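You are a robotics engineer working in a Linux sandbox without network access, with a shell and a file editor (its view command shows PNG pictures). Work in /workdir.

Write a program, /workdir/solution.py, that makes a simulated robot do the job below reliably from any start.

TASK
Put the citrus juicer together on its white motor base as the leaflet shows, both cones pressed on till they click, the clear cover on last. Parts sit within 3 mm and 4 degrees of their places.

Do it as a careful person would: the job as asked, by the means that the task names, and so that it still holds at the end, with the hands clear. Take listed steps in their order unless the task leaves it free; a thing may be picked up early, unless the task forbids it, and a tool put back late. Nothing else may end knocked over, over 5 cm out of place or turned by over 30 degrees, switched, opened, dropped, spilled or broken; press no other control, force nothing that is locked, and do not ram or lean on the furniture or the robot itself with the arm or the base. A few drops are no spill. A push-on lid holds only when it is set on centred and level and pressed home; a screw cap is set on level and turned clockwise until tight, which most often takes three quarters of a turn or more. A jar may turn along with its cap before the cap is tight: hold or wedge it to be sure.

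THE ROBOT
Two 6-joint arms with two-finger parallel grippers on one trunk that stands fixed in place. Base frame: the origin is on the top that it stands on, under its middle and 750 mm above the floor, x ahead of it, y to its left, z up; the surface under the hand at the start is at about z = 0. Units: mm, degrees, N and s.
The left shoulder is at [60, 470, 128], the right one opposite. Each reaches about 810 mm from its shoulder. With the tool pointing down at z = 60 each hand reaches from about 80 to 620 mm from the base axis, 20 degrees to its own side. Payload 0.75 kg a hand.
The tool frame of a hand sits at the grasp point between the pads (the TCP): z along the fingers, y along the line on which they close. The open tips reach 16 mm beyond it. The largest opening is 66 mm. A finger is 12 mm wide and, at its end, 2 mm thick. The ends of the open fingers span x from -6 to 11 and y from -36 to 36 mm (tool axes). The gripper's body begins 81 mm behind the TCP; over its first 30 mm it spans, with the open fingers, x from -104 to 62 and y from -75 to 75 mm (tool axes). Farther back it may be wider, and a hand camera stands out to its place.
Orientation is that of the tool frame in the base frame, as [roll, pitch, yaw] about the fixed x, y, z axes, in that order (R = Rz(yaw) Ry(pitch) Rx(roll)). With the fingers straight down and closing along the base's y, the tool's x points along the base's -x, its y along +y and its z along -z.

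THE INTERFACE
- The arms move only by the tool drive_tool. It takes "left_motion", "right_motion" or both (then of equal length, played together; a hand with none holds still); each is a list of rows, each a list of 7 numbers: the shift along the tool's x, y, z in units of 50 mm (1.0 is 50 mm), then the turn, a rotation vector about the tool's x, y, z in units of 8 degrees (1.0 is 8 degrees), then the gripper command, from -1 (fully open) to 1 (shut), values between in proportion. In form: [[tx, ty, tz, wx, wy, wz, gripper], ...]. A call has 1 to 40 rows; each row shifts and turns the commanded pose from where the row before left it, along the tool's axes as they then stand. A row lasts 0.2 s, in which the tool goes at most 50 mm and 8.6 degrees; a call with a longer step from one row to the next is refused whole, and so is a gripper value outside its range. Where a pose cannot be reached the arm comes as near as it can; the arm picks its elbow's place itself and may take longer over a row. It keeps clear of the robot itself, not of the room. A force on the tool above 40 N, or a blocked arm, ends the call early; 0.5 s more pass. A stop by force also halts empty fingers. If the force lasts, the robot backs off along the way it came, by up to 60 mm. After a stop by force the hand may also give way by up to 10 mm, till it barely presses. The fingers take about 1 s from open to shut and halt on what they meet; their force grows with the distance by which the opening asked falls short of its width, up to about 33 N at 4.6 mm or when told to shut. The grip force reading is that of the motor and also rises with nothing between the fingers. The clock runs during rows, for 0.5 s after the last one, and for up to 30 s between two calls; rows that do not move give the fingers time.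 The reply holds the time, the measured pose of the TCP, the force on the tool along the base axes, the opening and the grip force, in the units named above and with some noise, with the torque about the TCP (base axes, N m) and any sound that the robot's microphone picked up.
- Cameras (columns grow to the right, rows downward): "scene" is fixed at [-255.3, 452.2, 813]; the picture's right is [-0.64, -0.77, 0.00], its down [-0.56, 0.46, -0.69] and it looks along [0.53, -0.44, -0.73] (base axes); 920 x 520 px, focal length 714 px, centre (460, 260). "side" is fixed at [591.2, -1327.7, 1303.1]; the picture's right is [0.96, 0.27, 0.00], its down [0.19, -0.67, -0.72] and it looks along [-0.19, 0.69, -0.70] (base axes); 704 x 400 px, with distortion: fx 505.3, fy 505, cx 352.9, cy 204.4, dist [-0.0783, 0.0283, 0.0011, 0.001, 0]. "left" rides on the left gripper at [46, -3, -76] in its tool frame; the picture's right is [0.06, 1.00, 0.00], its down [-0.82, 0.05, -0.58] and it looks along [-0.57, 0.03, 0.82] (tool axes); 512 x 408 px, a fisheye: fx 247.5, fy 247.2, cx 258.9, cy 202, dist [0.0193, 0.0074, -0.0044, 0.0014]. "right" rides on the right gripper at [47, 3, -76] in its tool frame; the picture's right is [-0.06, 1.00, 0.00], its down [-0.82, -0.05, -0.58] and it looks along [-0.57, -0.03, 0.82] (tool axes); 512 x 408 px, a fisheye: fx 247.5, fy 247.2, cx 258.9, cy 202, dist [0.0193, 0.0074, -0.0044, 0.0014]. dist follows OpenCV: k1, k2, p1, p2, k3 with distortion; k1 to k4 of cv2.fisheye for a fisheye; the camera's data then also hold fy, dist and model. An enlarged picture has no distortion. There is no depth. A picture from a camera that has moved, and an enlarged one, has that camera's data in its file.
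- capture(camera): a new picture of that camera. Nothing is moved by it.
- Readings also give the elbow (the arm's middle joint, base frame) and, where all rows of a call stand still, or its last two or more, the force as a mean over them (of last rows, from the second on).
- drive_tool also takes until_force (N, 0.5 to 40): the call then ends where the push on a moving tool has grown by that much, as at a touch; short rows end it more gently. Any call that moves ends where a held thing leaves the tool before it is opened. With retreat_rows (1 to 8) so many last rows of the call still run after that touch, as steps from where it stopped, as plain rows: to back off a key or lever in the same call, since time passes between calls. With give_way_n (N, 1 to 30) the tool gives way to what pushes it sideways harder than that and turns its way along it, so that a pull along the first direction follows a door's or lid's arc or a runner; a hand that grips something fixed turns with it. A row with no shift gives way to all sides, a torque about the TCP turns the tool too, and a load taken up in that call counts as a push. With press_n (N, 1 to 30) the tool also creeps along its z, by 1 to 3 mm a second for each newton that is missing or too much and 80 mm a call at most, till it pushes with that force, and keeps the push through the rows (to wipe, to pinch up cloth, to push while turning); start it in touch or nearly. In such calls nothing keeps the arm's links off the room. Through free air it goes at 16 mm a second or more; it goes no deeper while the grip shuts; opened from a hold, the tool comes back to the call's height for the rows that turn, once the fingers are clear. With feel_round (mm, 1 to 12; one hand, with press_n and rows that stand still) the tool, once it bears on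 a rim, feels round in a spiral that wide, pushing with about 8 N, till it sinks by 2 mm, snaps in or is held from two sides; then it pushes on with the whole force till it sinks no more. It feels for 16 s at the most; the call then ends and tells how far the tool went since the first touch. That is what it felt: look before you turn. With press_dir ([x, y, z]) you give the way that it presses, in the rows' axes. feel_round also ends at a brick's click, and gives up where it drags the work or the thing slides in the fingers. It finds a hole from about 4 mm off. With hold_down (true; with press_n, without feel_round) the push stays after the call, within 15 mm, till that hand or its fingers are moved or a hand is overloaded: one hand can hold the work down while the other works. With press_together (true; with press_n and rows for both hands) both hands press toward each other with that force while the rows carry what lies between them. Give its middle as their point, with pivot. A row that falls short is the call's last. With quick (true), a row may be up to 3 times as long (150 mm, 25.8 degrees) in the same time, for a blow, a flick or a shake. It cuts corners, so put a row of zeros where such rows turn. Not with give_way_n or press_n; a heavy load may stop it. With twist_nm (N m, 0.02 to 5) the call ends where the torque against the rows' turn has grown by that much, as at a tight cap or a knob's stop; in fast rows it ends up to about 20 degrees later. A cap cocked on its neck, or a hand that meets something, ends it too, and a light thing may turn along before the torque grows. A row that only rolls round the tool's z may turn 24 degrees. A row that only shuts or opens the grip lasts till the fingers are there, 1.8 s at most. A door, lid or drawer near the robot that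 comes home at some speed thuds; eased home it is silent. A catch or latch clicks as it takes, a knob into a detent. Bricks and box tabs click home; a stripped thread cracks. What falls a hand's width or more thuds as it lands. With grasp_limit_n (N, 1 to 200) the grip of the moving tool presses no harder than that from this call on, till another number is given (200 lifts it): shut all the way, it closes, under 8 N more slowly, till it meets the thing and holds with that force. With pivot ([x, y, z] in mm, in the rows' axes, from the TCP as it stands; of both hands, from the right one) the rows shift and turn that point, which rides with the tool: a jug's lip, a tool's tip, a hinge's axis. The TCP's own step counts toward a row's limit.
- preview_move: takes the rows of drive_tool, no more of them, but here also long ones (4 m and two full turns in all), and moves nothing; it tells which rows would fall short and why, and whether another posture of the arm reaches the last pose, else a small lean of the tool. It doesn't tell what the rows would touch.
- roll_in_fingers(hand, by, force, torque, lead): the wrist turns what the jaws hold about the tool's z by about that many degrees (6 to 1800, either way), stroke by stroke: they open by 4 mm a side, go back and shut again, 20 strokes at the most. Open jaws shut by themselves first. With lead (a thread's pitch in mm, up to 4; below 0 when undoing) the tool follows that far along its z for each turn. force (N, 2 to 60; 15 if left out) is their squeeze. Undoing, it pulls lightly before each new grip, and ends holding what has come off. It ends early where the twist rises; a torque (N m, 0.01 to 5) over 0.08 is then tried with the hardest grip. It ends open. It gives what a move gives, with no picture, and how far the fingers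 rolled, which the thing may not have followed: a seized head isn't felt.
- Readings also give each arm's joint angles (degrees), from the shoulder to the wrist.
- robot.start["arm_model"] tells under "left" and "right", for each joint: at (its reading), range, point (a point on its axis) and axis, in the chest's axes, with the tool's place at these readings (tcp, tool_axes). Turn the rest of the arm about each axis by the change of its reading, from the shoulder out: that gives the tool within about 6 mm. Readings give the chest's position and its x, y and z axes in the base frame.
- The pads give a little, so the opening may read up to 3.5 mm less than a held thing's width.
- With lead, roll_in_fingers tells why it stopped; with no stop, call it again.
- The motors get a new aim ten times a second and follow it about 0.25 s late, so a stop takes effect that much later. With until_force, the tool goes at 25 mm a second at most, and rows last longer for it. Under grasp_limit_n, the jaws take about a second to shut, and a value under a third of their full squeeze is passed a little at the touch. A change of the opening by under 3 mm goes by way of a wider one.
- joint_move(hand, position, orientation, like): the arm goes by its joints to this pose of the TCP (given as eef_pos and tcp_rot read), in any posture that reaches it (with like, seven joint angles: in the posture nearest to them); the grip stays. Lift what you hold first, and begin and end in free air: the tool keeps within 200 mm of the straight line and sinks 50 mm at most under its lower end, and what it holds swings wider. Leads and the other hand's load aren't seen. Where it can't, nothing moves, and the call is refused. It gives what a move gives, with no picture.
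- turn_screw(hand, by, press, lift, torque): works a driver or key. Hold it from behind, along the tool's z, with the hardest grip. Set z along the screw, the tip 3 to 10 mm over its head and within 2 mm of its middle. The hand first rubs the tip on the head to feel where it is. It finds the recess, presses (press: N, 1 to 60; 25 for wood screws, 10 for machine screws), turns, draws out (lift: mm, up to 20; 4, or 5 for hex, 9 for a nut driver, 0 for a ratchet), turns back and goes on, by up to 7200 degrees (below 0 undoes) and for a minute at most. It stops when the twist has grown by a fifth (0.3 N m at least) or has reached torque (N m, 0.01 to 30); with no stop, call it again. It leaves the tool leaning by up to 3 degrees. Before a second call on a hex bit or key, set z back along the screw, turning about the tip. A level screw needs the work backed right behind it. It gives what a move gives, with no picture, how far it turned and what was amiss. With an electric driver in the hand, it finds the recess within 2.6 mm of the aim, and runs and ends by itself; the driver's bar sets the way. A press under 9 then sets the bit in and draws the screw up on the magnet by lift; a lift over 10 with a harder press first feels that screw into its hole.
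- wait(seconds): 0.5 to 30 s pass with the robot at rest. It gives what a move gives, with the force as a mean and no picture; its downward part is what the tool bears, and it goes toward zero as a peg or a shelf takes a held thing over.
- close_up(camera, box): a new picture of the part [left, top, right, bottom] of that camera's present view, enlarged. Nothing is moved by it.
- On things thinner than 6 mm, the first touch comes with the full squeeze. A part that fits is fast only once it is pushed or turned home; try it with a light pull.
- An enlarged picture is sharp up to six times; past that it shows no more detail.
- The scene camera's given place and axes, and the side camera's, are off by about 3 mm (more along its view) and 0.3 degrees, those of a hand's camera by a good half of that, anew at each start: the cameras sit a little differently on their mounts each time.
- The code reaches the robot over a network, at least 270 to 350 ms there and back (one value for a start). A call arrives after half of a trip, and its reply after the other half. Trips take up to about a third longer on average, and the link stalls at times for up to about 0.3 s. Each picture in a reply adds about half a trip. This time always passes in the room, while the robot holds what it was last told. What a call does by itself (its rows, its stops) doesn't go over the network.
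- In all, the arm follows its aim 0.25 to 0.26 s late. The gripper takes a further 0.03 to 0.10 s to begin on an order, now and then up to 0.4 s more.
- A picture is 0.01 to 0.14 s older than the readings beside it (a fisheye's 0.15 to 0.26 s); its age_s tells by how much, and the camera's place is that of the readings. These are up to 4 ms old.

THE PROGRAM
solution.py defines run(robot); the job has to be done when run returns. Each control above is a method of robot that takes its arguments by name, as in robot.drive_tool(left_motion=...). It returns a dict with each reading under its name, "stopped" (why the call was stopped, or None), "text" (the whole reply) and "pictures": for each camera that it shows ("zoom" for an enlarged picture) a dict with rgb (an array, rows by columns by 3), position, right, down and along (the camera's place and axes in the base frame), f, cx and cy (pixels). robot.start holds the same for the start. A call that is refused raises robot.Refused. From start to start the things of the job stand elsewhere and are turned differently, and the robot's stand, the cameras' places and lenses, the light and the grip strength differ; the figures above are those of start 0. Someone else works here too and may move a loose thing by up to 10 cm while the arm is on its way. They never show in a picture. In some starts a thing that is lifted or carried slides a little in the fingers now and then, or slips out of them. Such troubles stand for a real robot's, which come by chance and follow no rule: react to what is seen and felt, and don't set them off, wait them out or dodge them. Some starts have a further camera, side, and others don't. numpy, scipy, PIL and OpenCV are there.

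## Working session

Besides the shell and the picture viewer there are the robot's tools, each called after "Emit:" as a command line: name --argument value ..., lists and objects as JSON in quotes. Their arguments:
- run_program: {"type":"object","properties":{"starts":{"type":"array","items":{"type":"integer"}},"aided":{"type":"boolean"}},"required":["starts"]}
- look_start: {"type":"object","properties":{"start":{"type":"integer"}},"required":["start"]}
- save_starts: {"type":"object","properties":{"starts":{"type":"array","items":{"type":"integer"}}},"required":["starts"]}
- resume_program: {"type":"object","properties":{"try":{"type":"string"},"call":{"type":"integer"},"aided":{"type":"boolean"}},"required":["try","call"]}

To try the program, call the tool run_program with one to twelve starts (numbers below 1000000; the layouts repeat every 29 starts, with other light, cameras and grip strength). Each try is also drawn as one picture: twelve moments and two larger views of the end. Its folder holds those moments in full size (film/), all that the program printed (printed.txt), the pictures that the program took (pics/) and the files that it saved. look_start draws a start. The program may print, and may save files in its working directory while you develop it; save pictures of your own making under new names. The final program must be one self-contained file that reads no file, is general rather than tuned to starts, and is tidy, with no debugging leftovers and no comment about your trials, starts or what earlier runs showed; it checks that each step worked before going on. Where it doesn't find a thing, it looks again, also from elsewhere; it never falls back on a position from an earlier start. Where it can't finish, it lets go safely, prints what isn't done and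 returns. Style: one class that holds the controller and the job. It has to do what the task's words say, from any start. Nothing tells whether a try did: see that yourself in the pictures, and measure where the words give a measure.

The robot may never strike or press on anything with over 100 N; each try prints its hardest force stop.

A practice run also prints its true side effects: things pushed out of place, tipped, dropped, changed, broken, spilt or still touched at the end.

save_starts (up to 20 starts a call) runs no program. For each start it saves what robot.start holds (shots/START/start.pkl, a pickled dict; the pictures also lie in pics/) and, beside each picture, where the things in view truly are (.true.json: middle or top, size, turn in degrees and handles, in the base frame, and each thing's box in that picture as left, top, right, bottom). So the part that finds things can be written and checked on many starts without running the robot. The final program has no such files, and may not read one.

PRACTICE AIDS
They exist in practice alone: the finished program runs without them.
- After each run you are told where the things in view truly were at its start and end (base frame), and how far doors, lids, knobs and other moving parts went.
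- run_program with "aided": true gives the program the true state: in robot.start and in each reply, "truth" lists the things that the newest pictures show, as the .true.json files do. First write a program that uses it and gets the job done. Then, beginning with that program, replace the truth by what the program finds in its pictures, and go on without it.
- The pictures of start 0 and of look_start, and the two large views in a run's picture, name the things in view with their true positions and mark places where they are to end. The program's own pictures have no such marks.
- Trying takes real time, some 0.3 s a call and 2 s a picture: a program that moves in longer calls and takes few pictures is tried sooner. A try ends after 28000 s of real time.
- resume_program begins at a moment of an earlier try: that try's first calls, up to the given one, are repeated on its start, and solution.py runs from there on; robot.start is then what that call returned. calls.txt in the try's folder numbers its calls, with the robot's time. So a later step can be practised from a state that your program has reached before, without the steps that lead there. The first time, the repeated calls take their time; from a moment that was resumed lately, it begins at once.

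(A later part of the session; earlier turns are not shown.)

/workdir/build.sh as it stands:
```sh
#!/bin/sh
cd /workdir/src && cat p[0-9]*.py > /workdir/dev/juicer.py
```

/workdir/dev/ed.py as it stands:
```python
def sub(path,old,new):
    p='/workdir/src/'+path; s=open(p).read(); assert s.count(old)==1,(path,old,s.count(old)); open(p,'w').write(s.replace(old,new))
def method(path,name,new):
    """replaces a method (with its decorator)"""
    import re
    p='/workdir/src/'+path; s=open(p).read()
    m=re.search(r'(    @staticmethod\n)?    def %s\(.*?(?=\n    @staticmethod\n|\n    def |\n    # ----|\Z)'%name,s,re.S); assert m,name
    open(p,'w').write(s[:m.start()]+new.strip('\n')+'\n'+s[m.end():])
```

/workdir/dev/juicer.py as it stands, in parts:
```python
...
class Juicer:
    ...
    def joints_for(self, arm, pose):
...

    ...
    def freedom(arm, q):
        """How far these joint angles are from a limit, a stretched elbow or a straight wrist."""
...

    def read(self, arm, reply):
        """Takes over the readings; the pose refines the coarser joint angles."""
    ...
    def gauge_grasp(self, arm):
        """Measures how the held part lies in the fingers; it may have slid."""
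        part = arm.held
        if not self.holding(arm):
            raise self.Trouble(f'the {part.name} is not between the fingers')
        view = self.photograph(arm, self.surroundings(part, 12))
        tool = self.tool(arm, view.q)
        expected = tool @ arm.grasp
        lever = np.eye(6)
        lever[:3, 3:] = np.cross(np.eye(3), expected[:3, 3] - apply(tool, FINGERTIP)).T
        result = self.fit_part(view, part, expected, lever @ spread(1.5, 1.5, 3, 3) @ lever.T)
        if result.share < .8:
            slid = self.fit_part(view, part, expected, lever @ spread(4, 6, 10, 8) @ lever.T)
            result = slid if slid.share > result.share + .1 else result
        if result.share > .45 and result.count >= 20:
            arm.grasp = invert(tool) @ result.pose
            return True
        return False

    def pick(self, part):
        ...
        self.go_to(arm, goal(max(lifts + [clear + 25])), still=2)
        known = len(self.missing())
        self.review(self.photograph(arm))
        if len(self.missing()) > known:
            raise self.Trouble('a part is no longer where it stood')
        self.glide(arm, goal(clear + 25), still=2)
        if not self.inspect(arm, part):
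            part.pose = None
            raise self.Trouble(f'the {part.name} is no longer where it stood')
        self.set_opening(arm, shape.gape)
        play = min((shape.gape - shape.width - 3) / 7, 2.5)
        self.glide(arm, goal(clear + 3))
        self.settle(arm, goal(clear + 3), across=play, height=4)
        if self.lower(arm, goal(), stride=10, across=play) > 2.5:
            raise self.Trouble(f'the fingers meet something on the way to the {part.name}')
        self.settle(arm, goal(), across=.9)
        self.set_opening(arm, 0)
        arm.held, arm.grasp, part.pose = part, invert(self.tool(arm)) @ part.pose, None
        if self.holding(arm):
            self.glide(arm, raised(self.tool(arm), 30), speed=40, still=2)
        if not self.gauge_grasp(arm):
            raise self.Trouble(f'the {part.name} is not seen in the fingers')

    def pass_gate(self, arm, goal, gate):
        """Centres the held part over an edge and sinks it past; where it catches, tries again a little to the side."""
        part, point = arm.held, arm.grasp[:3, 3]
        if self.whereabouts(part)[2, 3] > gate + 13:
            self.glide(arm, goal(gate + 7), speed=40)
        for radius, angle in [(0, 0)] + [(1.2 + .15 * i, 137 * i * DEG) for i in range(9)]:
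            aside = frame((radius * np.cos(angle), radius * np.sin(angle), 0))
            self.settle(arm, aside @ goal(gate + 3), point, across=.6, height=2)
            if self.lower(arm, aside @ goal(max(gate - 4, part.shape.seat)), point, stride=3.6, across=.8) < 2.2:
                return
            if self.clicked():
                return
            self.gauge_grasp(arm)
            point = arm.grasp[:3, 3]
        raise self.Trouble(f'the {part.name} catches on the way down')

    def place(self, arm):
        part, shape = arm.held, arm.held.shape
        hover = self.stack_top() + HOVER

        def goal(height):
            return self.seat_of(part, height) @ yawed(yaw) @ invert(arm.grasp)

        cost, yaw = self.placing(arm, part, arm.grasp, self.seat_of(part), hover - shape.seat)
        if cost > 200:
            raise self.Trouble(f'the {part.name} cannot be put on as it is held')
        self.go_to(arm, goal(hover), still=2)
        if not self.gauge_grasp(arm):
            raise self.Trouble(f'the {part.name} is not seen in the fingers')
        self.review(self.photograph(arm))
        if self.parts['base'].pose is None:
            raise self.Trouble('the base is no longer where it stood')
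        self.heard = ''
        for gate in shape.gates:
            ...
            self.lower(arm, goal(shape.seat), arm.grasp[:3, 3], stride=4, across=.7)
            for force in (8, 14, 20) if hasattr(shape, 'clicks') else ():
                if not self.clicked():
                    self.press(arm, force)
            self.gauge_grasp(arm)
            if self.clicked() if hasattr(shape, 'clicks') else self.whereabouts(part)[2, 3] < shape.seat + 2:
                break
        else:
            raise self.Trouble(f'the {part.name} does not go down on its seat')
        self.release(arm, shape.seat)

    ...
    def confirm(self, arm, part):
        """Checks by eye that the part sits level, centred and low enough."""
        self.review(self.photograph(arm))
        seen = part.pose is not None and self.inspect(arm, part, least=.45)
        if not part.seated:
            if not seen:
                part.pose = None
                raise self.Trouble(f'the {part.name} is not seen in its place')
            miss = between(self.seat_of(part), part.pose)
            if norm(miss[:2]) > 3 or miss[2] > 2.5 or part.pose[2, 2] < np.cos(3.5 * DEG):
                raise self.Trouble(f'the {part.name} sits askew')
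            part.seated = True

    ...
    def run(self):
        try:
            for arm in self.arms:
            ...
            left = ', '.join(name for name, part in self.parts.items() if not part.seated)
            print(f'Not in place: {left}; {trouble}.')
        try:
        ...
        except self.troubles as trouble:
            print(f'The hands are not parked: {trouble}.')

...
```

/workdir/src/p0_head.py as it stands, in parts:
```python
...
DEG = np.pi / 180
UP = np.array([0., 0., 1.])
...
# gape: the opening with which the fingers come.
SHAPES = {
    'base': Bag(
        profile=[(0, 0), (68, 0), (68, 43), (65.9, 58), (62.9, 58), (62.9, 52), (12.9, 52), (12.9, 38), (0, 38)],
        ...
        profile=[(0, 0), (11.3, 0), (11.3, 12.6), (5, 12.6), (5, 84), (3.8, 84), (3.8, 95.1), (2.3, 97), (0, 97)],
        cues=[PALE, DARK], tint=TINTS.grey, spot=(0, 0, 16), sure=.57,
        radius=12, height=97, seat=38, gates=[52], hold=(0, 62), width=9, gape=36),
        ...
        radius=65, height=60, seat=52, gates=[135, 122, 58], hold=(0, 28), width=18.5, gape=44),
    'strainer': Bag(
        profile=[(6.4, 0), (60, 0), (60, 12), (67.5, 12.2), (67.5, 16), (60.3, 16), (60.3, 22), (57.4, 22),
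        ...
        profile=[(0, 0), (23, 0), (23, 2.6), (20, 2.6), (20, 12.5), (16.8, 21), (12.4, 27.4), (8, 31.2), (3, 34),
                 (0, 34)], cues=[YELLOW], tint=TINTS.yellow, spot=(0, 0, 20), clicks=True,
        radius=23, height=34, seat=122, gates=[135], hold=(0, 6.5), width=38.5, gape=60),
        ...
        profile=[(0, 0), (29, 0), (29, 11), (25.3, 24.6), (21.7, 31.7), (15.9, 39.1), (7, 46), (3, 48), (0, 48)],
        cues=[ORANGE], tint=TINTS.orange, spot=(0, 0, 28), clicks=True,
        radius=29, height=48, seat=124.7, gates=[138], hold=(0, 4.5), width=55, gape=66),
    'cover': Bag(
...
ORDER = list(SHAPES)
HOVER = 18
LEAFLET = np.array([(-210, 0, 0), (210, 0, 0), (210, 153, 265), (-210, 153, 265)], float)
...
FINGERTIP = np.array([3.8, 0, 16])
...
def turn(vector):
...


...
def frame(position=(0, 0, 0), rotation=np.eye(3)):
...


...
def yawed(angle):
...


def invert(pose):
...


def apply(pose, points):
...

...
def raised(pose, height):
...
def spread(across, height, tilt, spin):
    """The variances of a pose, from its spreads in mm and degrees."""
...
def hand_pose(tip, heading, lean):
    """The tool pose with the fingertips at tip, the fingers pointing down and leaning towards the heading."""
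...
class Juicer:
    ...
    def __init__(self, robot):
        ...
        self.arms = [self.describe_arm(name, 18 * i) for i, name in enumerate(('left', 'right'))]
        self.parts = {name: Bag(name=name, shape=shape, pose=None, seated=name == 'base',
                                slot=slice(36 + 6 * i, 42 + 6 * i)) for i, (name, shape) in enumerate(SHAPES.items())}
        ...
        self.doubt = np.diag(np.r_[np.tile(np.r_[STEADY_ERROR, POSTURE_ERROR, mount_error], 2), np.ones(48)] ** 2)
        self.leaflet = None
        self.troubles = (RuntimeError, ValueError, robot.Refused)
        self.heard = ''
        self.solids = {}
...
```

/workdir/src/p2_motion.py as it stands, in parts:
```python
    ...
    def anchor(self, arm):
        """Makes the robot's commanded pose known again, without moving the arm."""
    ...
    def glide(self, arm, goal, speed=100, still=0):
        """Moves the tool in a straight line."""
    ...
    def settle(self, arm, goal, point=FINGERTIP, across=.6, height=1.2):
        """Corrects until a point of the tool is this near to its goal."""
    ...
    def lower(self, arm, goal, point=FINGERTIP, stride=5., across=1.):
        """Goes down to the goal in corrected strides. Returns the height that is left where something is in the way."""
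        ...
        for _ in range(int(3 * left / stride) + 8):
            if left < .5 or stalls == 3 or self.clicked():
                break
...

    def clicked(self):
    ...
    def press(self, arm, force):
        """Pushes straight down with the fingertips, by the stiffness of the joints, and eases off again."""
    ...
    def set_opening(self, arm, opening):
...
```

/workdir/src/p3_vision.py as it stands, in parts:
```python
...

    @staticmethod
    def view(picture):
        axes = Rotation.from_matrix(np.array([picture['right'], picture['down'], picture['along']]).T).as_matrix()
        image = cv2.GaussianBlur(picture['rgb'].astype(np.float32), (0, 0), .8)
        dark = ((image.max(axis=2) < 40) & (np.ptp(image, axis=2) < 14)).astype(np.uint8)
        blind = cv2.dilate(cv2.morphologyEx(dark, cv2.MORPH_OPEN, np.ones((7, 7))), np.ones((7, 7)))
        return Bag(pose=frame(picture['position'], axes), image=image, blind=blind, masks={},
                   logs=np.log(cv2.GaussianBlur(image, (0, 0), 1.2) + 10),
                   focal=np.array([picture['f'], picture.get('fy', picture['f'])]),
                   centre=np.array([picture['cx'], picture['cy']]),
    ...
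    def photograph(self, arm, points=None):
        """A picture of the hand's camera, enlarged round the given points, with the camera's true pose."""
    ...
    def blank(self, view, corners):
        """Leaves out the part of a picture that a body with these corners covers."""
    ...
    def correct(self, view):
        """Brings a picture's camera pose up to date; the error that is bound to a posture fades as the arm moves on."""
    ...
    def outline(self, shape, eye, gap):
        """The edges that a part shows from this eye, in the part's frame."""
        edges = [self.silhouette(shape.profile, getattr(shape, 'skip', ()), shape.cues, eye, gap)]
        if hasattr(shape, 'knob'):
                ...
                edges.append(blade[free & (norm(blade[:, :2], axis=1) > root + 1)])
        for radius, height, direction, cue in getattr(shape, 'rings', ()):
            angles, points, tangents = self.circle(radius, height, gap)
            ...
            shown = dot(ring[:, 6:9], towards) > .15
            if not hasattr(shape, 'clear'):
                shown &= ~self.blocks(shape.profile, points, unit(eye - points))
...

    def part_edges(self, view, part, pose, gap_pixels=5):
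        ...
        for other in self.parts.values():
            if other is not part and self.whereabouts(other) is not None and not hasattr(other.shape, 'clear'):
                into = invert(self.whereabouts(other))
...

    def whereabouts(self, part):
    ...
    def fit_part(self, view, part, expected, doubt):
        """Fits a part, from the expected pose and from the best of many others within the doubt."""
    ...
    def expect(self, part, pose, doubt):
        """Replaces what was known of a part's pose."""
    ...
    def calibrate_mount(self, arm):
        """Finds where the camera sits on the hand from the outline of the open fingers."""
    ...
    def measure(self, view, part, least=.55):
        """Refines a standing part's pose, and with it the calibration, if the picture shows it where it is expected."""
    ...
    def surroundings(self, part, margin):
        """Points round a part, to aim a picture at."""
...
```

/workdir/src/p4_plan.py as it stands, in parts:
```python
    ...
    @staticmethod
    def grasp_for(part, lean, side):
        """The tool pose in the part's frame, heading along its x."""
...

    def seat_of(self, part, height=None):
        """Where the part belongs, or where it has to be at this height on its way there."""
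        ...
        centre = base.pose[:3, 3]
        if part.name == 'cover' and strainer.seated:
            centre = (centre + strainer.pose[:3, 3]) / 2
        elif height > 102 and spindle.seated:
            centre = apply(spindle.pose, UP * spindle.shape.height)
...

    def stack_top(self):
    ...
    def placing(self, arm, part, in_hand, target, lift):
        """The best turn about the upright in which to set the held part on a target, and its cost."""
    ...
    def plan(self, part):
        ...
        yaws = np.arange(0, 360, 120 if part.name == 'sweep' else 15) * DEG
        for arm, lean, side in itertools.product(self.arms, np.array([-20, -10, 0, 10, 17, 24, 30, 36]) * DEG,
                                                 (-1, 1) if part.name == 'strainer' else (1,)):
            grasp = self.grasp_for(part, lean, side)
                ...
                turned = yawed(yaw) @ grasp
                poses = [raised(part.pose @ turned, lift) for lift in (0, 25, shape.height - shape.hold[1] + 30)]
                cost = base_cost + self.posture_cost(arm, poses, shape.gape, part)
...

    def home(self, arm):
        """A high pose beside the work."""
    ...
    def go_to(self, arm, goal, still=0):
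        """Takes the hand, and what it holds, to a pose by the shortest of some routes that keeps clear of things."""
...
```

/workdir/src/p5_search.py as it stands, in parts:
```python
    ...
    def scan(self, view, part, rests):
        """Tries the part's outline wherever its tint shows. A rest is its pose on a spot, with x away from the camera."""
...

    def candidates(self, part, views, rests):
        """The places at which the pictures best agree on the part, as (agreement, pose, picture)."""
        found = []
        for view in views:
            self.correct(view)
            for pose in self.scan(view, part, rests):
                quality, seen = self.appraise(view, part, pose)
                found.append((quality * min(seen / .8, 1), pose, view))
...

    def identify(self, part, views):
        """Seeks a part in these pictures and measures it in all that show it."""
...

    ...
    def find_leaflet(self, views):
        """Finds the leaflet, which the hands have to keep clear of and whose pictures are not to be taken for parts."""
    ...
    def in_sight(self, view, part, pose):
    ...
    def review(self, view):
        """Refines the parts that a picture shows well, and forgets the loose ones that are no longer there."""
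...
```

View /workdir/pics/r.png

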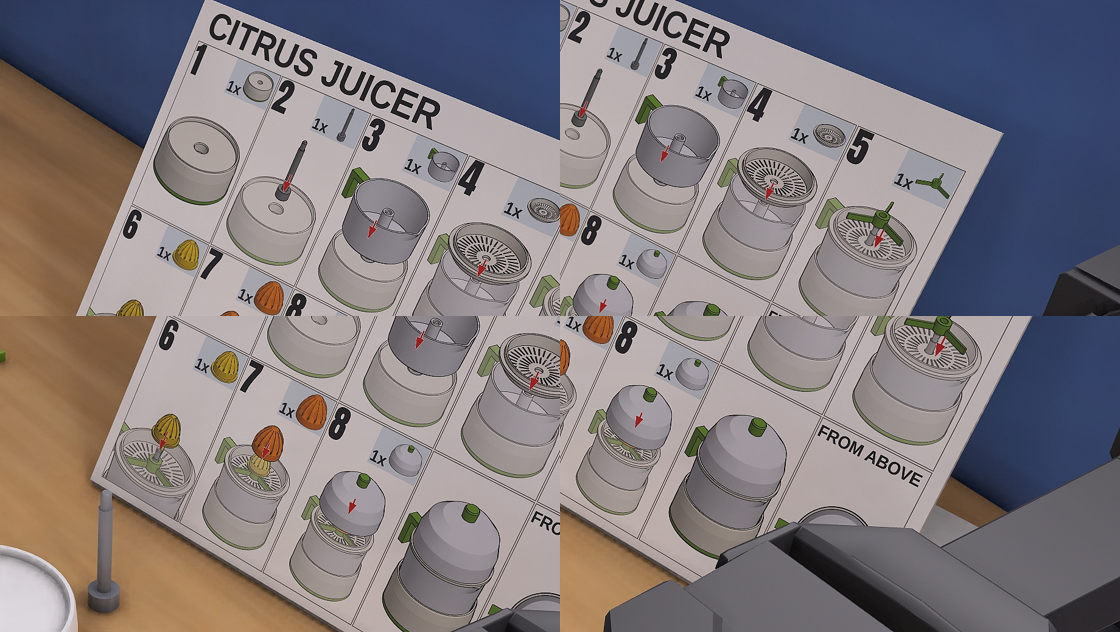

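```bash
cd /workdir; cat > src/p6_job.py <<'E'

    # ---------------------------------------------------------------- handling

    def inspect(self, arm, part, least=.5):
        return self.measure(self.photograph(arm, self.surroundings(part, 12)), part, least)

    def look_round(self, arm):
        """Checks with one picture that the parts still stand where they stood."""
        known = [part for part in self.parts.values() if part.pose is not None]
        self.review(self.photograph(arm))
        for part in known:
            if part.pose is None:
                raise self.Trouble(f'the {part.name} is no longer where it stood')

    def holding(self, arm):
        return arm.held is not None and .45 * arm.held.shape.width < arm.opening < arm.held.shape.width + 10

    def gauge_grasp(self, arm):
        """Measures how the held part lies in the fingers; it may have slid."""
        part = arm.held
        if not self.holding(arm):
            raise self.Trouble(f'the {part.name} is not between the fingers')
        view = self.photograph(arm, self.surroundings(part, 12))
        tool = self.tool(arm, view.q)
        expected = tool @ arm.grasp
        lever = np.eye(6)
        lever[:3, 3:] = np.cross(np.eye(3), expected[:3, 3] - apply(tool, FINGERTIP)).T
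        result = self.fit_part(view, part, expected, lever @ spread(1.5, 1.5, 3, 3) @ lever.T)
        for doubt in (spread(4, 6, 10, 8), spread(3, 4, 22, 15)):
            if result.share < (.8 if doubt[2, 2] > 20 else .5):
                slid = self.fit_part(view, part, expected, lever @ doubt @ lever.T)
                result = slid if slid.share > result.share + .1 else result
        if result.share > .45 and result.count >= 20:
            arm.grasp = invert(tool) @ result.pose
            return True
        return False

    def off_seat(self, part):
        """How far a part is beside the juicer's axis, how far above its seat, and how much it leans."""
        pose = self.whereabouts(part)
        miss = pose[:3, 3] - self.parts['base'].pose[:3, 3]
        return norm(miss[:2]), miss[2] - part.shape.seat, np.arccos(min(pose[2, 2], 1))

    def near_seat(self, part):
        beside, above, lean = self.off_seat(part)
        return beside < 4.5 and abs(above) < 3.5 and lean < 6 * DEG

    def pick(self, part):
        """Grips a part and lifts it, unless it only has to be set right on its seat."""
        shape, plan = part.shape, self.plan(part)
        arm, clear = plan.arm, self.top_of(part) - apply(part.pose @ plan.grasp, FINGERTIP)[2]

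        def goal(lift=0.):
            return raised(part.pose @ plan.grasp, lift)

        for other in self.arms:
            if other is not arm:
                self.park(other)
        self.set_opening(arm, 66)
        lifts = [lift for lift in (140, 110, 80) if self.freedom(arm, self.joints_for(arm, goal(lift))) > 0]
        self.go_to(arm, goal(max(lifts + [clear + 25])), still=2)
        self.look_round(arm)
        self.glide(arm, goal(clear + 25), still=2)
        if not self.inspect(arm, part).accepted:
            part.pose = None
            raise self.Trouble(f'the {part.name} is no longer where it stood')
        self.set_opening(arm, shape.gape)
        play = min((shape.gape - shape.width - 3) / 7, 2.5)
        self.glide(arm, goal(clear + 3))
        self.settle(arm, goal(clear + 3), across=play, height=4)
        if self.lower(arm, goal(), stride=10, across=play) > 2.5:
            raise self.Trouble(f'the fingers meet something on the way to the {part.name}')
        self.look_round(arm)
        self.settle(arm, goal(), across=.9)
        self.set_opening(arm, 0)
        lift = not self.near_seat(part)
        part.origin = part.pose if lift else part.origin
        arm.held, arm.grasp, part.pose = part, invert(self.tool(arm)) @ part.pose, None
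        if lift and self.holding(arm):
            self.glide(arm, raised(self.tool(arm), 30), speed=40, still=2)
        if not self.gauge_grasp(arm):
            raise self.Trouble(f'the {part.name} is not seen in the fingers')

    def pass_gate(self, arm, goal, gate):
        """Centres the held part over an edge and sinks it past; where it catches, tries again a little to the side."""
        part = arm.held
        if self.whereabouts(part)[2, 3] > gate + 13:
            self.glide(arm, goal(gate + 7), speed=40)
        for radius, angle in [(0, 0)] + [(1.2 + .15 * i, 137 * i * DEG) for i in range(9)]:
            aside, point = frame((radius * np.cos(angle), radius * np.sin(angle), 0)), arm.grasp[:3, 3]
            self.settle(arm, aside @ goal(gate + 3), point, across=.6, height=2)
            left = self.lower(arm, aside @ goal(max(gate - 4, part.shape.seat)), point, stride=3.6, across=.8)
            if left < 2.2 or self.clicked():
                return
            self.gauge_grasp(arm)
            self.look_round(arm)
        raise self.Trouble(f'the {part.name} catches on the way down')

    def place(self, arm):
        """Brings the held part down on its seat, presses it on if it is a cone, and lets go."""
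        part, shape = arm.held, arm.held.shape
        hover, yaw = self.stack_top() + HOVER, np.arctan2(*self.whereabouts(part)[1::-1, 0])

        def goal(height):
            return self.seat_of(part, height) @ yawed(yaw) @ invert(arm.grasp)

        if self.near_seat(part):
            self.settle(arm, goal(shape.seat + 1.5), arm.grasp[:3, 3], across=.5)
        else:
            cost, yaw = self.placing(arm, part, arm.grasp, self.seat_of(part), hover - shape.seat)
            if cost > 200:
                self.put_down(arm)
                raise self.Trouble(f'the {part.name} cannot be put on as it is held')
            self.go_to(arm, goal(hover), still=2)
            if not self.gauge_grasp(arm):
                raise self.Trouble(f'the {part.name} is not seen in the fingers')
            self.look_round(arm)
            for gate in shape.gates:
                self.pass_gate(arm, goal, gate)
        for _ in range(3):
            self.lower(arm, goal(shape.seat), arm.grasp[:3, 3], stride=4, across=.7)
            self.gauge_grasp(arm)
            self.look_round(arm)
            if self.off_seat(part)[1] < 2 or self.clicked():
                break
        else:
            if not shape.clicks:
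                raise self.Trouble(f'the {part.name} does not go down on its seat')
        for force in (8, 14, 20) if shape.clicks else ():
            if not self.clicked() and self.near_seat(part):
                self.press(arm, force)
                self.gauge_grasp(arm)
        self.release(arm, shape.seat)

    def put_down(self, arm):
        """Sets the held part down where it was taken."""
        part, spot = arm.held, arm.held.origin
        cost, yaw = self.placing(arm, part, arm.grasp, frame(spot[:3, 3] * (1, 1, 0)), 40)
        if cost < 200 and spot[2, 2] > .9:
            spot = frame(spot[:3, 3] * (1, 1, 0)) @ yawed(yaw)
        self.go_to(arm, raised(spot, 40) @ invert(arm.grasp))
        self.lower(arm, spot @ invert(arm.grasp), arm.grasp[:3, 3], stride=8, across=3)
        self.release(arm, spot[2, 3])

    def release(self, arm, height):
        """Opens the fingers on a part that rests at this height, and lifts them clear of it."""
        part, pose = arm.held, self.whereabouts(arm.held)
        self.set_opening(arm, part.shape.width + 12)
        arm.held = None
        upright = turn(np.cross(pose[:3, 2], UP) * (pose[2, 2] > .8))
        self.expect(part, frame((*pose[:2, 3], height), upright @ pose[:3, :3]), spread(1.5, 1, 1, 5))
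        for other in self.parts.values():
            if other.seated and other.name != 'base':
                self.doubt[other.slot, other.slot] += spread(.5, 0, .4 if other.name == 'spindle' else 0, 2)
        self.withdraw(arm)
        self.set_opening(arm, 66)

    def withdraw(self, arm):
        """Draws a hand, and what it holds, straight up till it is above the parts round it."""
        tip = apply(self.tool(arm), FINGERTIP)
        lowest = self.surroundings(arm.held, 0)[:, 2].min() if arm.held else tip[2]
        tops = [self.top_of(part) for part in self.parts.values()
                if part.pose is not None and norm((part.pose[:3, 3] - tip)[:2]) < 110]
        rise = max(tops + [50]) + HOVER - lowest
        if rise > 2:
            self.glide(arm, raised(self.tool(arm), rise), 50 if arm.held else 100, still=1)

    def park(self, arm):
        if norm(self.miss(arm, self.home(arm), FINGERTIP)[:3]) > 30:
            self.go_to(arm, self.home(arm))

    # ---------------------------------------------------------------- the job

    def look_from_side(self, arm, part):
        """Measures a seated part against the base, in a slanting picture that shows both."""
        base = self.parts['base']
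        middle = base.pose[:3, 3] + UP * self.top_of(part) / 2
        heading = np.arctan2(*(middle - arm.shoulder)[1::-1])
        self.go_to(arm, hand_pose(middle, heading, 35 * DEG) @ frame((0, 0, -175)), still=2)
        level = turn(np.cross(part.pose[:3, 2], UP)) @ part.pose[:3, :3]
        self.expect(part, frame((*part.pose[:2, 3], part.shape.seat), level), spread(1, .2, .15, 5))
        self.review(self.photograph(arm, np.r_[self.surroundings(base, 6), self.surroundings(part, 6)]))

    def confirm(self, arm, part, tolerance):
        """Checks by eye that the part sits level, centred and low enough, and by ear that a cone has clicked."""
        self.review(self.photograph(arm))
        seen = part.pose is not None and self.inspect(arm, part, least=.45).accepted
        if part.shape.clicks and self.clicked():
            return
        if not seen:
            part.pose = None
            raise self.Trouble(f'the {part.name} is not seen in its place')
        if part.shape.clicks:
            raise self.Trouble(f'the {part.name} has not clicked')
        beside, above, lean = self.off_seat(part)
        if beside > 4 or above > 2.5 or lean > 3.5 * DEG:
            raise self.Trouble(f'the {part.name} sits askew')
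        if part.name in ('strainer', 'cover'):
            self.look_from_side(arm, part)
            if part.pose is None or self.off_seat(part)[0] > tolerance:
                raise self.Trouble(f'the {part.name} sits off centre')

    def recover(self):
        """Draws the hands back from whatever they were at."""
        for arm in self.arms:
            if arm.held and not self.holding(arm):
                arm.held = None
                self.set_opening(arm, 30)
            elif arm.held and self.clicked():
                self.release(arm, arm.held.shape.seat)
            self.withdraw(arm)

    def install(self, part):
        self.heard = ''
        for attempt in range(8):
            try:
                if attempt:
                    self.recover()
                if not (part.shape.clicks and self.clicked()):
                    self.survey(part)
                    if not any(arm.held for arm in self.arms):
                        self.pick(part)
                    arm = next(arm for arm in self.arms if arm.held)
                    self.place(arm)
                    self.confirm(arm, part, tolerance=min(1.7 + .3 * attempt, 2.7))
                if part.pose is None:
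                    self.expect(part, self.seat_of(part), spread(1, .5, .5, 5))
                part.seated = True
                return
            except self.troubles as trouble:
                reason = str(trouble)
                self.note('TROUBLE', trouble)
        raise self.Trouble(reason)

    def run(self):
        try:
            for arm in self.arms:
                self.anchor(arm)
            for name in ORDER[1:]:
                self.install(self.parts[name])
        except self.troubles as trouble:
            left = ', '.join(name for name, part in self.parts.items() if not part.seated)
            print(f'Not in place: {left}; {trouble}.')
        try:
            self.recover()
            for arm in self.arms:
                if arm.held:
                    self.put_down(arm)
                self.park(arm)
        except self.troubles as trouble:
            print(f'The hands are not parked: {trouble}.')

    def note(self, *words):
        pass
E
python3 - <<'E'
import sys; sys.path.insert(0,'/workdir/dev')
from ed import *
sub('p0_head.py',"radius=29, height=48, seat=124.7, gates=[138]","radius=29, height=48, seat=124.7, gates=[138, 134]")
s=open('/workdir/src/p0_head.py').read()
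s=s.replace("SHAPES = {\n","""

def shape(**features):
    return Bag(**{**dict(skip=(), rings=(), clear=False, clicks=False, lies=(), sure=.37), **features})


SHAPES = {
""").replace("': Bag(\n        profile","': shape(\n        profile").replace("def shape(","def shaped(").replace("': shape(","': shaped(")
s=s.replace("spot=(0, 0, 16), sure=.57,","spot=(0, 0, 16), sure=.57, lies=[95],").replace("spot=(0, 0, 20), clicks=True,","spot=(0, 0, 20), clicks=True, lies=[115],").replace("spot=(0, 0, 28), clicks=True,","spot=(0, 0, 28), clicks=True, lies=[120],")
s=s.replace("pose=None, seated=name == 'base',","pose=None, origin=None, seated=name == 'base',").replace("        self.leaflet = None\n","        self.leaflet = None\n        self.surveys = 0\n")
open('/workdir/src/p0_head.py','w').write(s)
sub('p3_vision.py',"getattr(shape, 'skip', ())","shape.skip")
sub('p3_vision.py',"getattr(shape, 'rings', ())","shape.rings")
sub('p3_vision.py',"if not hasattr(shape, 'clear'):","if not shape.clear:")
sub('p3_vision.py',"not hasattr(other.shape, 'clear')","not other.shape.clear")
s=open('/workdir/src/p3_vision.py').read()
s+='''
    def top_of(self, part):
        return self.surroundings(part, 0)[:, 2].max()
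'''
open('/workdir/src/p3_vision.py','w').write(s)
sub('p2_motion.py',"if left < .5 or stalls == 3 or self.clicked():","if left < .5 or stalls == 3 or arm.held and self.clicked():")
method('p4_plan.py','grasp_for','''
    @staticmethod
    def grasp_for(part, lean, side):
        """The tool pose in the part's frame, heading along its x."""
        radius, height = part.shape.hold
        tip = (radius, 0, height) if part.name == 'sweep' else (0, side * radius, height)
        deeper = 2.5 if part.name == 'spindle' and abs(lean) > 30 * DEG else 0
        return hand_pose(np.array(tip, float), 0, lean) @ frame((0, 0, deeper))
''')
sub('p4_plan.py',"if part.name == 'cover' and strainer.seated:","if part.name == 'cover' and height > part.shape.seat + 2:")
sub('p4_plan.py',"elif height > 102 and spindle.seated:","elif part.name != 'cover' and height > 102 and spindle.seated:")
sub('p4_plan.py',"""        for arm, lean, side in itertools.product(self.arms, np.array([-20, -10, 0, 10, 17, 24, 30, 36]) * DEG,
                                                 (-1, 1) if part.name == 'strainer' else (1,)):""","""        leans = [-20, -10, 0, 10, 17, 24, 30, 36] if part.pose[2, 2] > .8 else [*range(-75, -30, 7), *range(33, 80, 7)]
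        sides = (-1, 1) if part.name == 'strainer' else (1,)
        for arm, lean, side in itertools.product(self.arms, np.array(leans) * DEG, sides):""")
sub('p4_plan.py',"for lift in (0, 25, shape.height - shape.hold[1] + 30)]","for lift in (0, 25, 60)]")
method('p5_search.py','identify','''
    def rests(self, part):
        """The ways in which a part may rest on the table; after the first survey it may have fallen over."""
        rests = [yawed(angle * DEG) for angle in range(0, 120 if part.name == 'sweep' else 1, 10)]
        for tilt in part.shape.lies if self.surveys > 1 else ():
            radii, heights = np.transpose(part.shape.profile)
            lift = np.max(radii * np.sin(tilt * DEG) - heights * np.cos(tilt * DEG))
            rests += [yawed(angle * DEG) @ frame(lift * UP, turn((0, tilt * DEG, 0))) for angle in range(0, 360, 12)]
        return rests

    def identify(self, part, views):
        """Seeks a part in these pictures and measures it in all that show it."""
        _, pose, first = max([(part.shape.sure, None, None), *self.candidates(part, views)], key=lambda found: found[0])
        if first is not None:
            self.expect(part, pose, spread(25, .2, .05, 8) if pose[2, 3] < 1 else spread(15, 2, 4, 8))
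            for view in sorted(views, key=lambda view: view is not first):
                if view is first or self.in_sight(view, part, part.pose):
                    self.measure(view, part, least=.45 if view is first else .7)
''')
sub('p5_search.py',"def candidates(self, part, views, rests):","def candidates(self, part, views):")
sub('p5_search.py',"""        found = []
        for view in views:
            self.correct(view)
            for pose in self.scan(view, part, rests):
""","""        found, handled = [], part.origin is not None and self.parts['base'].pose is not None
        for view in views:
            self.correct(view)
            for pose in self.scan(view, part, self.rests(part)) + ([self.seat_of(part)] if handled else []):
""")
method('p5_search.py','survey','''
    def survey(self, needed):
        """Looks over the table if a part is missing, and again from other places while it is not found."""
        for shift, heading in ((0, 0), (90, -20), (-110, 20), (180, 10)):
            missing = [part for part in self.parts.values() if self.whereabouts(part) is None]
            urgent = [part for part in missing if part is needed or part.name == 'base']
            if not missing or not urgent and shift < 0:
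                return
            self.surveys += 1
            views = self.overlook(shift, heading)
            for view in views:
                self.review(view)
            for names in (('cover', 'jug', 'strainer', 'base'), ('large cone', 'small cone', 'spindle', 'sweep')):
                for name in names:
                    if self.whereabouts(self.parts[name]) is None:
                        self.identify(self.parts[name], views)
                for view in views:
                    self.correct(view)
                if self.leaflet is None:
                    self.find_leaflet(views)
                for view in views if self.leaflet is not None else ():
                    self.blank(view, apply(self.leaflet, LEAFLET))
        for part in urgent:
            if part.pose is None:
                raise self.Trouble(f'the {part.name} is not to be found')
''')
method('p5_search.py','missing','''
    def overlook(self, shift, heading):
        """Pictures of the table from each free hand, taken from so far outward and with such a heading."""
        views = []
        for arm in self.arms:
            self.park(arm)
        for arm in (arm for arm in self.arms if not arm.held):
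            side = np.sign(arm.shoulder[1])
            self.set_opening(arm, 66)
            for x, y, lean in ((200, 230, -12), (290, 250, 8), (335, 220, 30)):
                tip = np.array([x + max(shift, 0) / 6, side * (y + shift), 300 + min(shift, 0) / 3])
                self.go_to(arm, hand_pose(tip, side * heading * DEG, lean * DEG), still=2)
                if not arm.calibrated:
                    self.calibrate_mount(arm)
                views.append(self.photograph(arm))
            self.park(arm)
        return views
''')
E
./build.sh; sed -n 20,45p src/p0_head.py
```

```text
INWARD, OUTWARD, UPWARD = (-1, 0), (1, 0), (0, 1)

# Tints: how a colour differs from the table's in log red over green, log blue over green and log green.
TINTS = Bag(white=(-.19, .3, .35), grey=(-.1, .25, -.4), clear=(-.09, .22, 0), green=(-.42, -.43, .05),
            yellow=(-.07, -.66, .15), orange=(.25, -.48, -.17))
CLIPPED = np.log(258)

# The parts are bodies of revolution. profile: (radius, height) from the bottom, round the outside, to the top;
# cues: what changes on entering the silhouette; rings: further edges as (radius, height, direction, cue);
# spot: a point that has the tint; seat: height of the part's bottom in the finished juicer; gates: heights at which
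# it has to be centred on the way there; hold: (radius, height) of the fingertips on it; width: the opening then;
# gape: the opening with which the fingers come.


def shaped(**features):
    return Bag(**{**dict(skip=(), rings=(), clear=False, clicks=False, lies=(), sure=.37), **features})


SHAPES = {
    'base': shaped(
        profile=[(0, 0), (68, 0), (68, 43), (65.9, 58), (62.9, 58), (62.9, 52), (12.9, 52), (12.9, 38), (0, 38)],
        cues=[PALE], skip=[1], tint=TINTS.white, spot=(35, 0, 52), radius=68, height=58, seat=0,
        rings=[(62.9, 58, OUTWARD, LIGHT), (65.9, 58, INWARD, LIGHT), (12.9, 52.2, OUTWARD, LIGHT),
               (68.1, 8.8, UPWARD, UNGREEN)]),
    'spindle': shaped(
        profile=[(0, 0), (11.3, 0), (11.3, 12.6), (5, 12.6), (5, 84), (3.8, 84), (3.8, 95.1), (2.3, 97), (0, 97)],
```

```bash
cd /workdir && wc -l src/*.py dev/harness.py && cat solution.py | head -30
```

```text
  178 src/p0_head.py
   71 src/p1_kin.py
  144 src/p2_motion.py
  379 src/p3_vision.py
  144 src/p4_plan.py
  174 src/p5_search.py
  254 src/p6_job.py
    3 src/p9_tail.py
   90 dev/harness.py
 1437 total
import sys; sys.path.insert(0,'/workdir/dev')
from harness import *
def run(robot):
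    s=Dev(robot); s.verbose=2; s.run()
```

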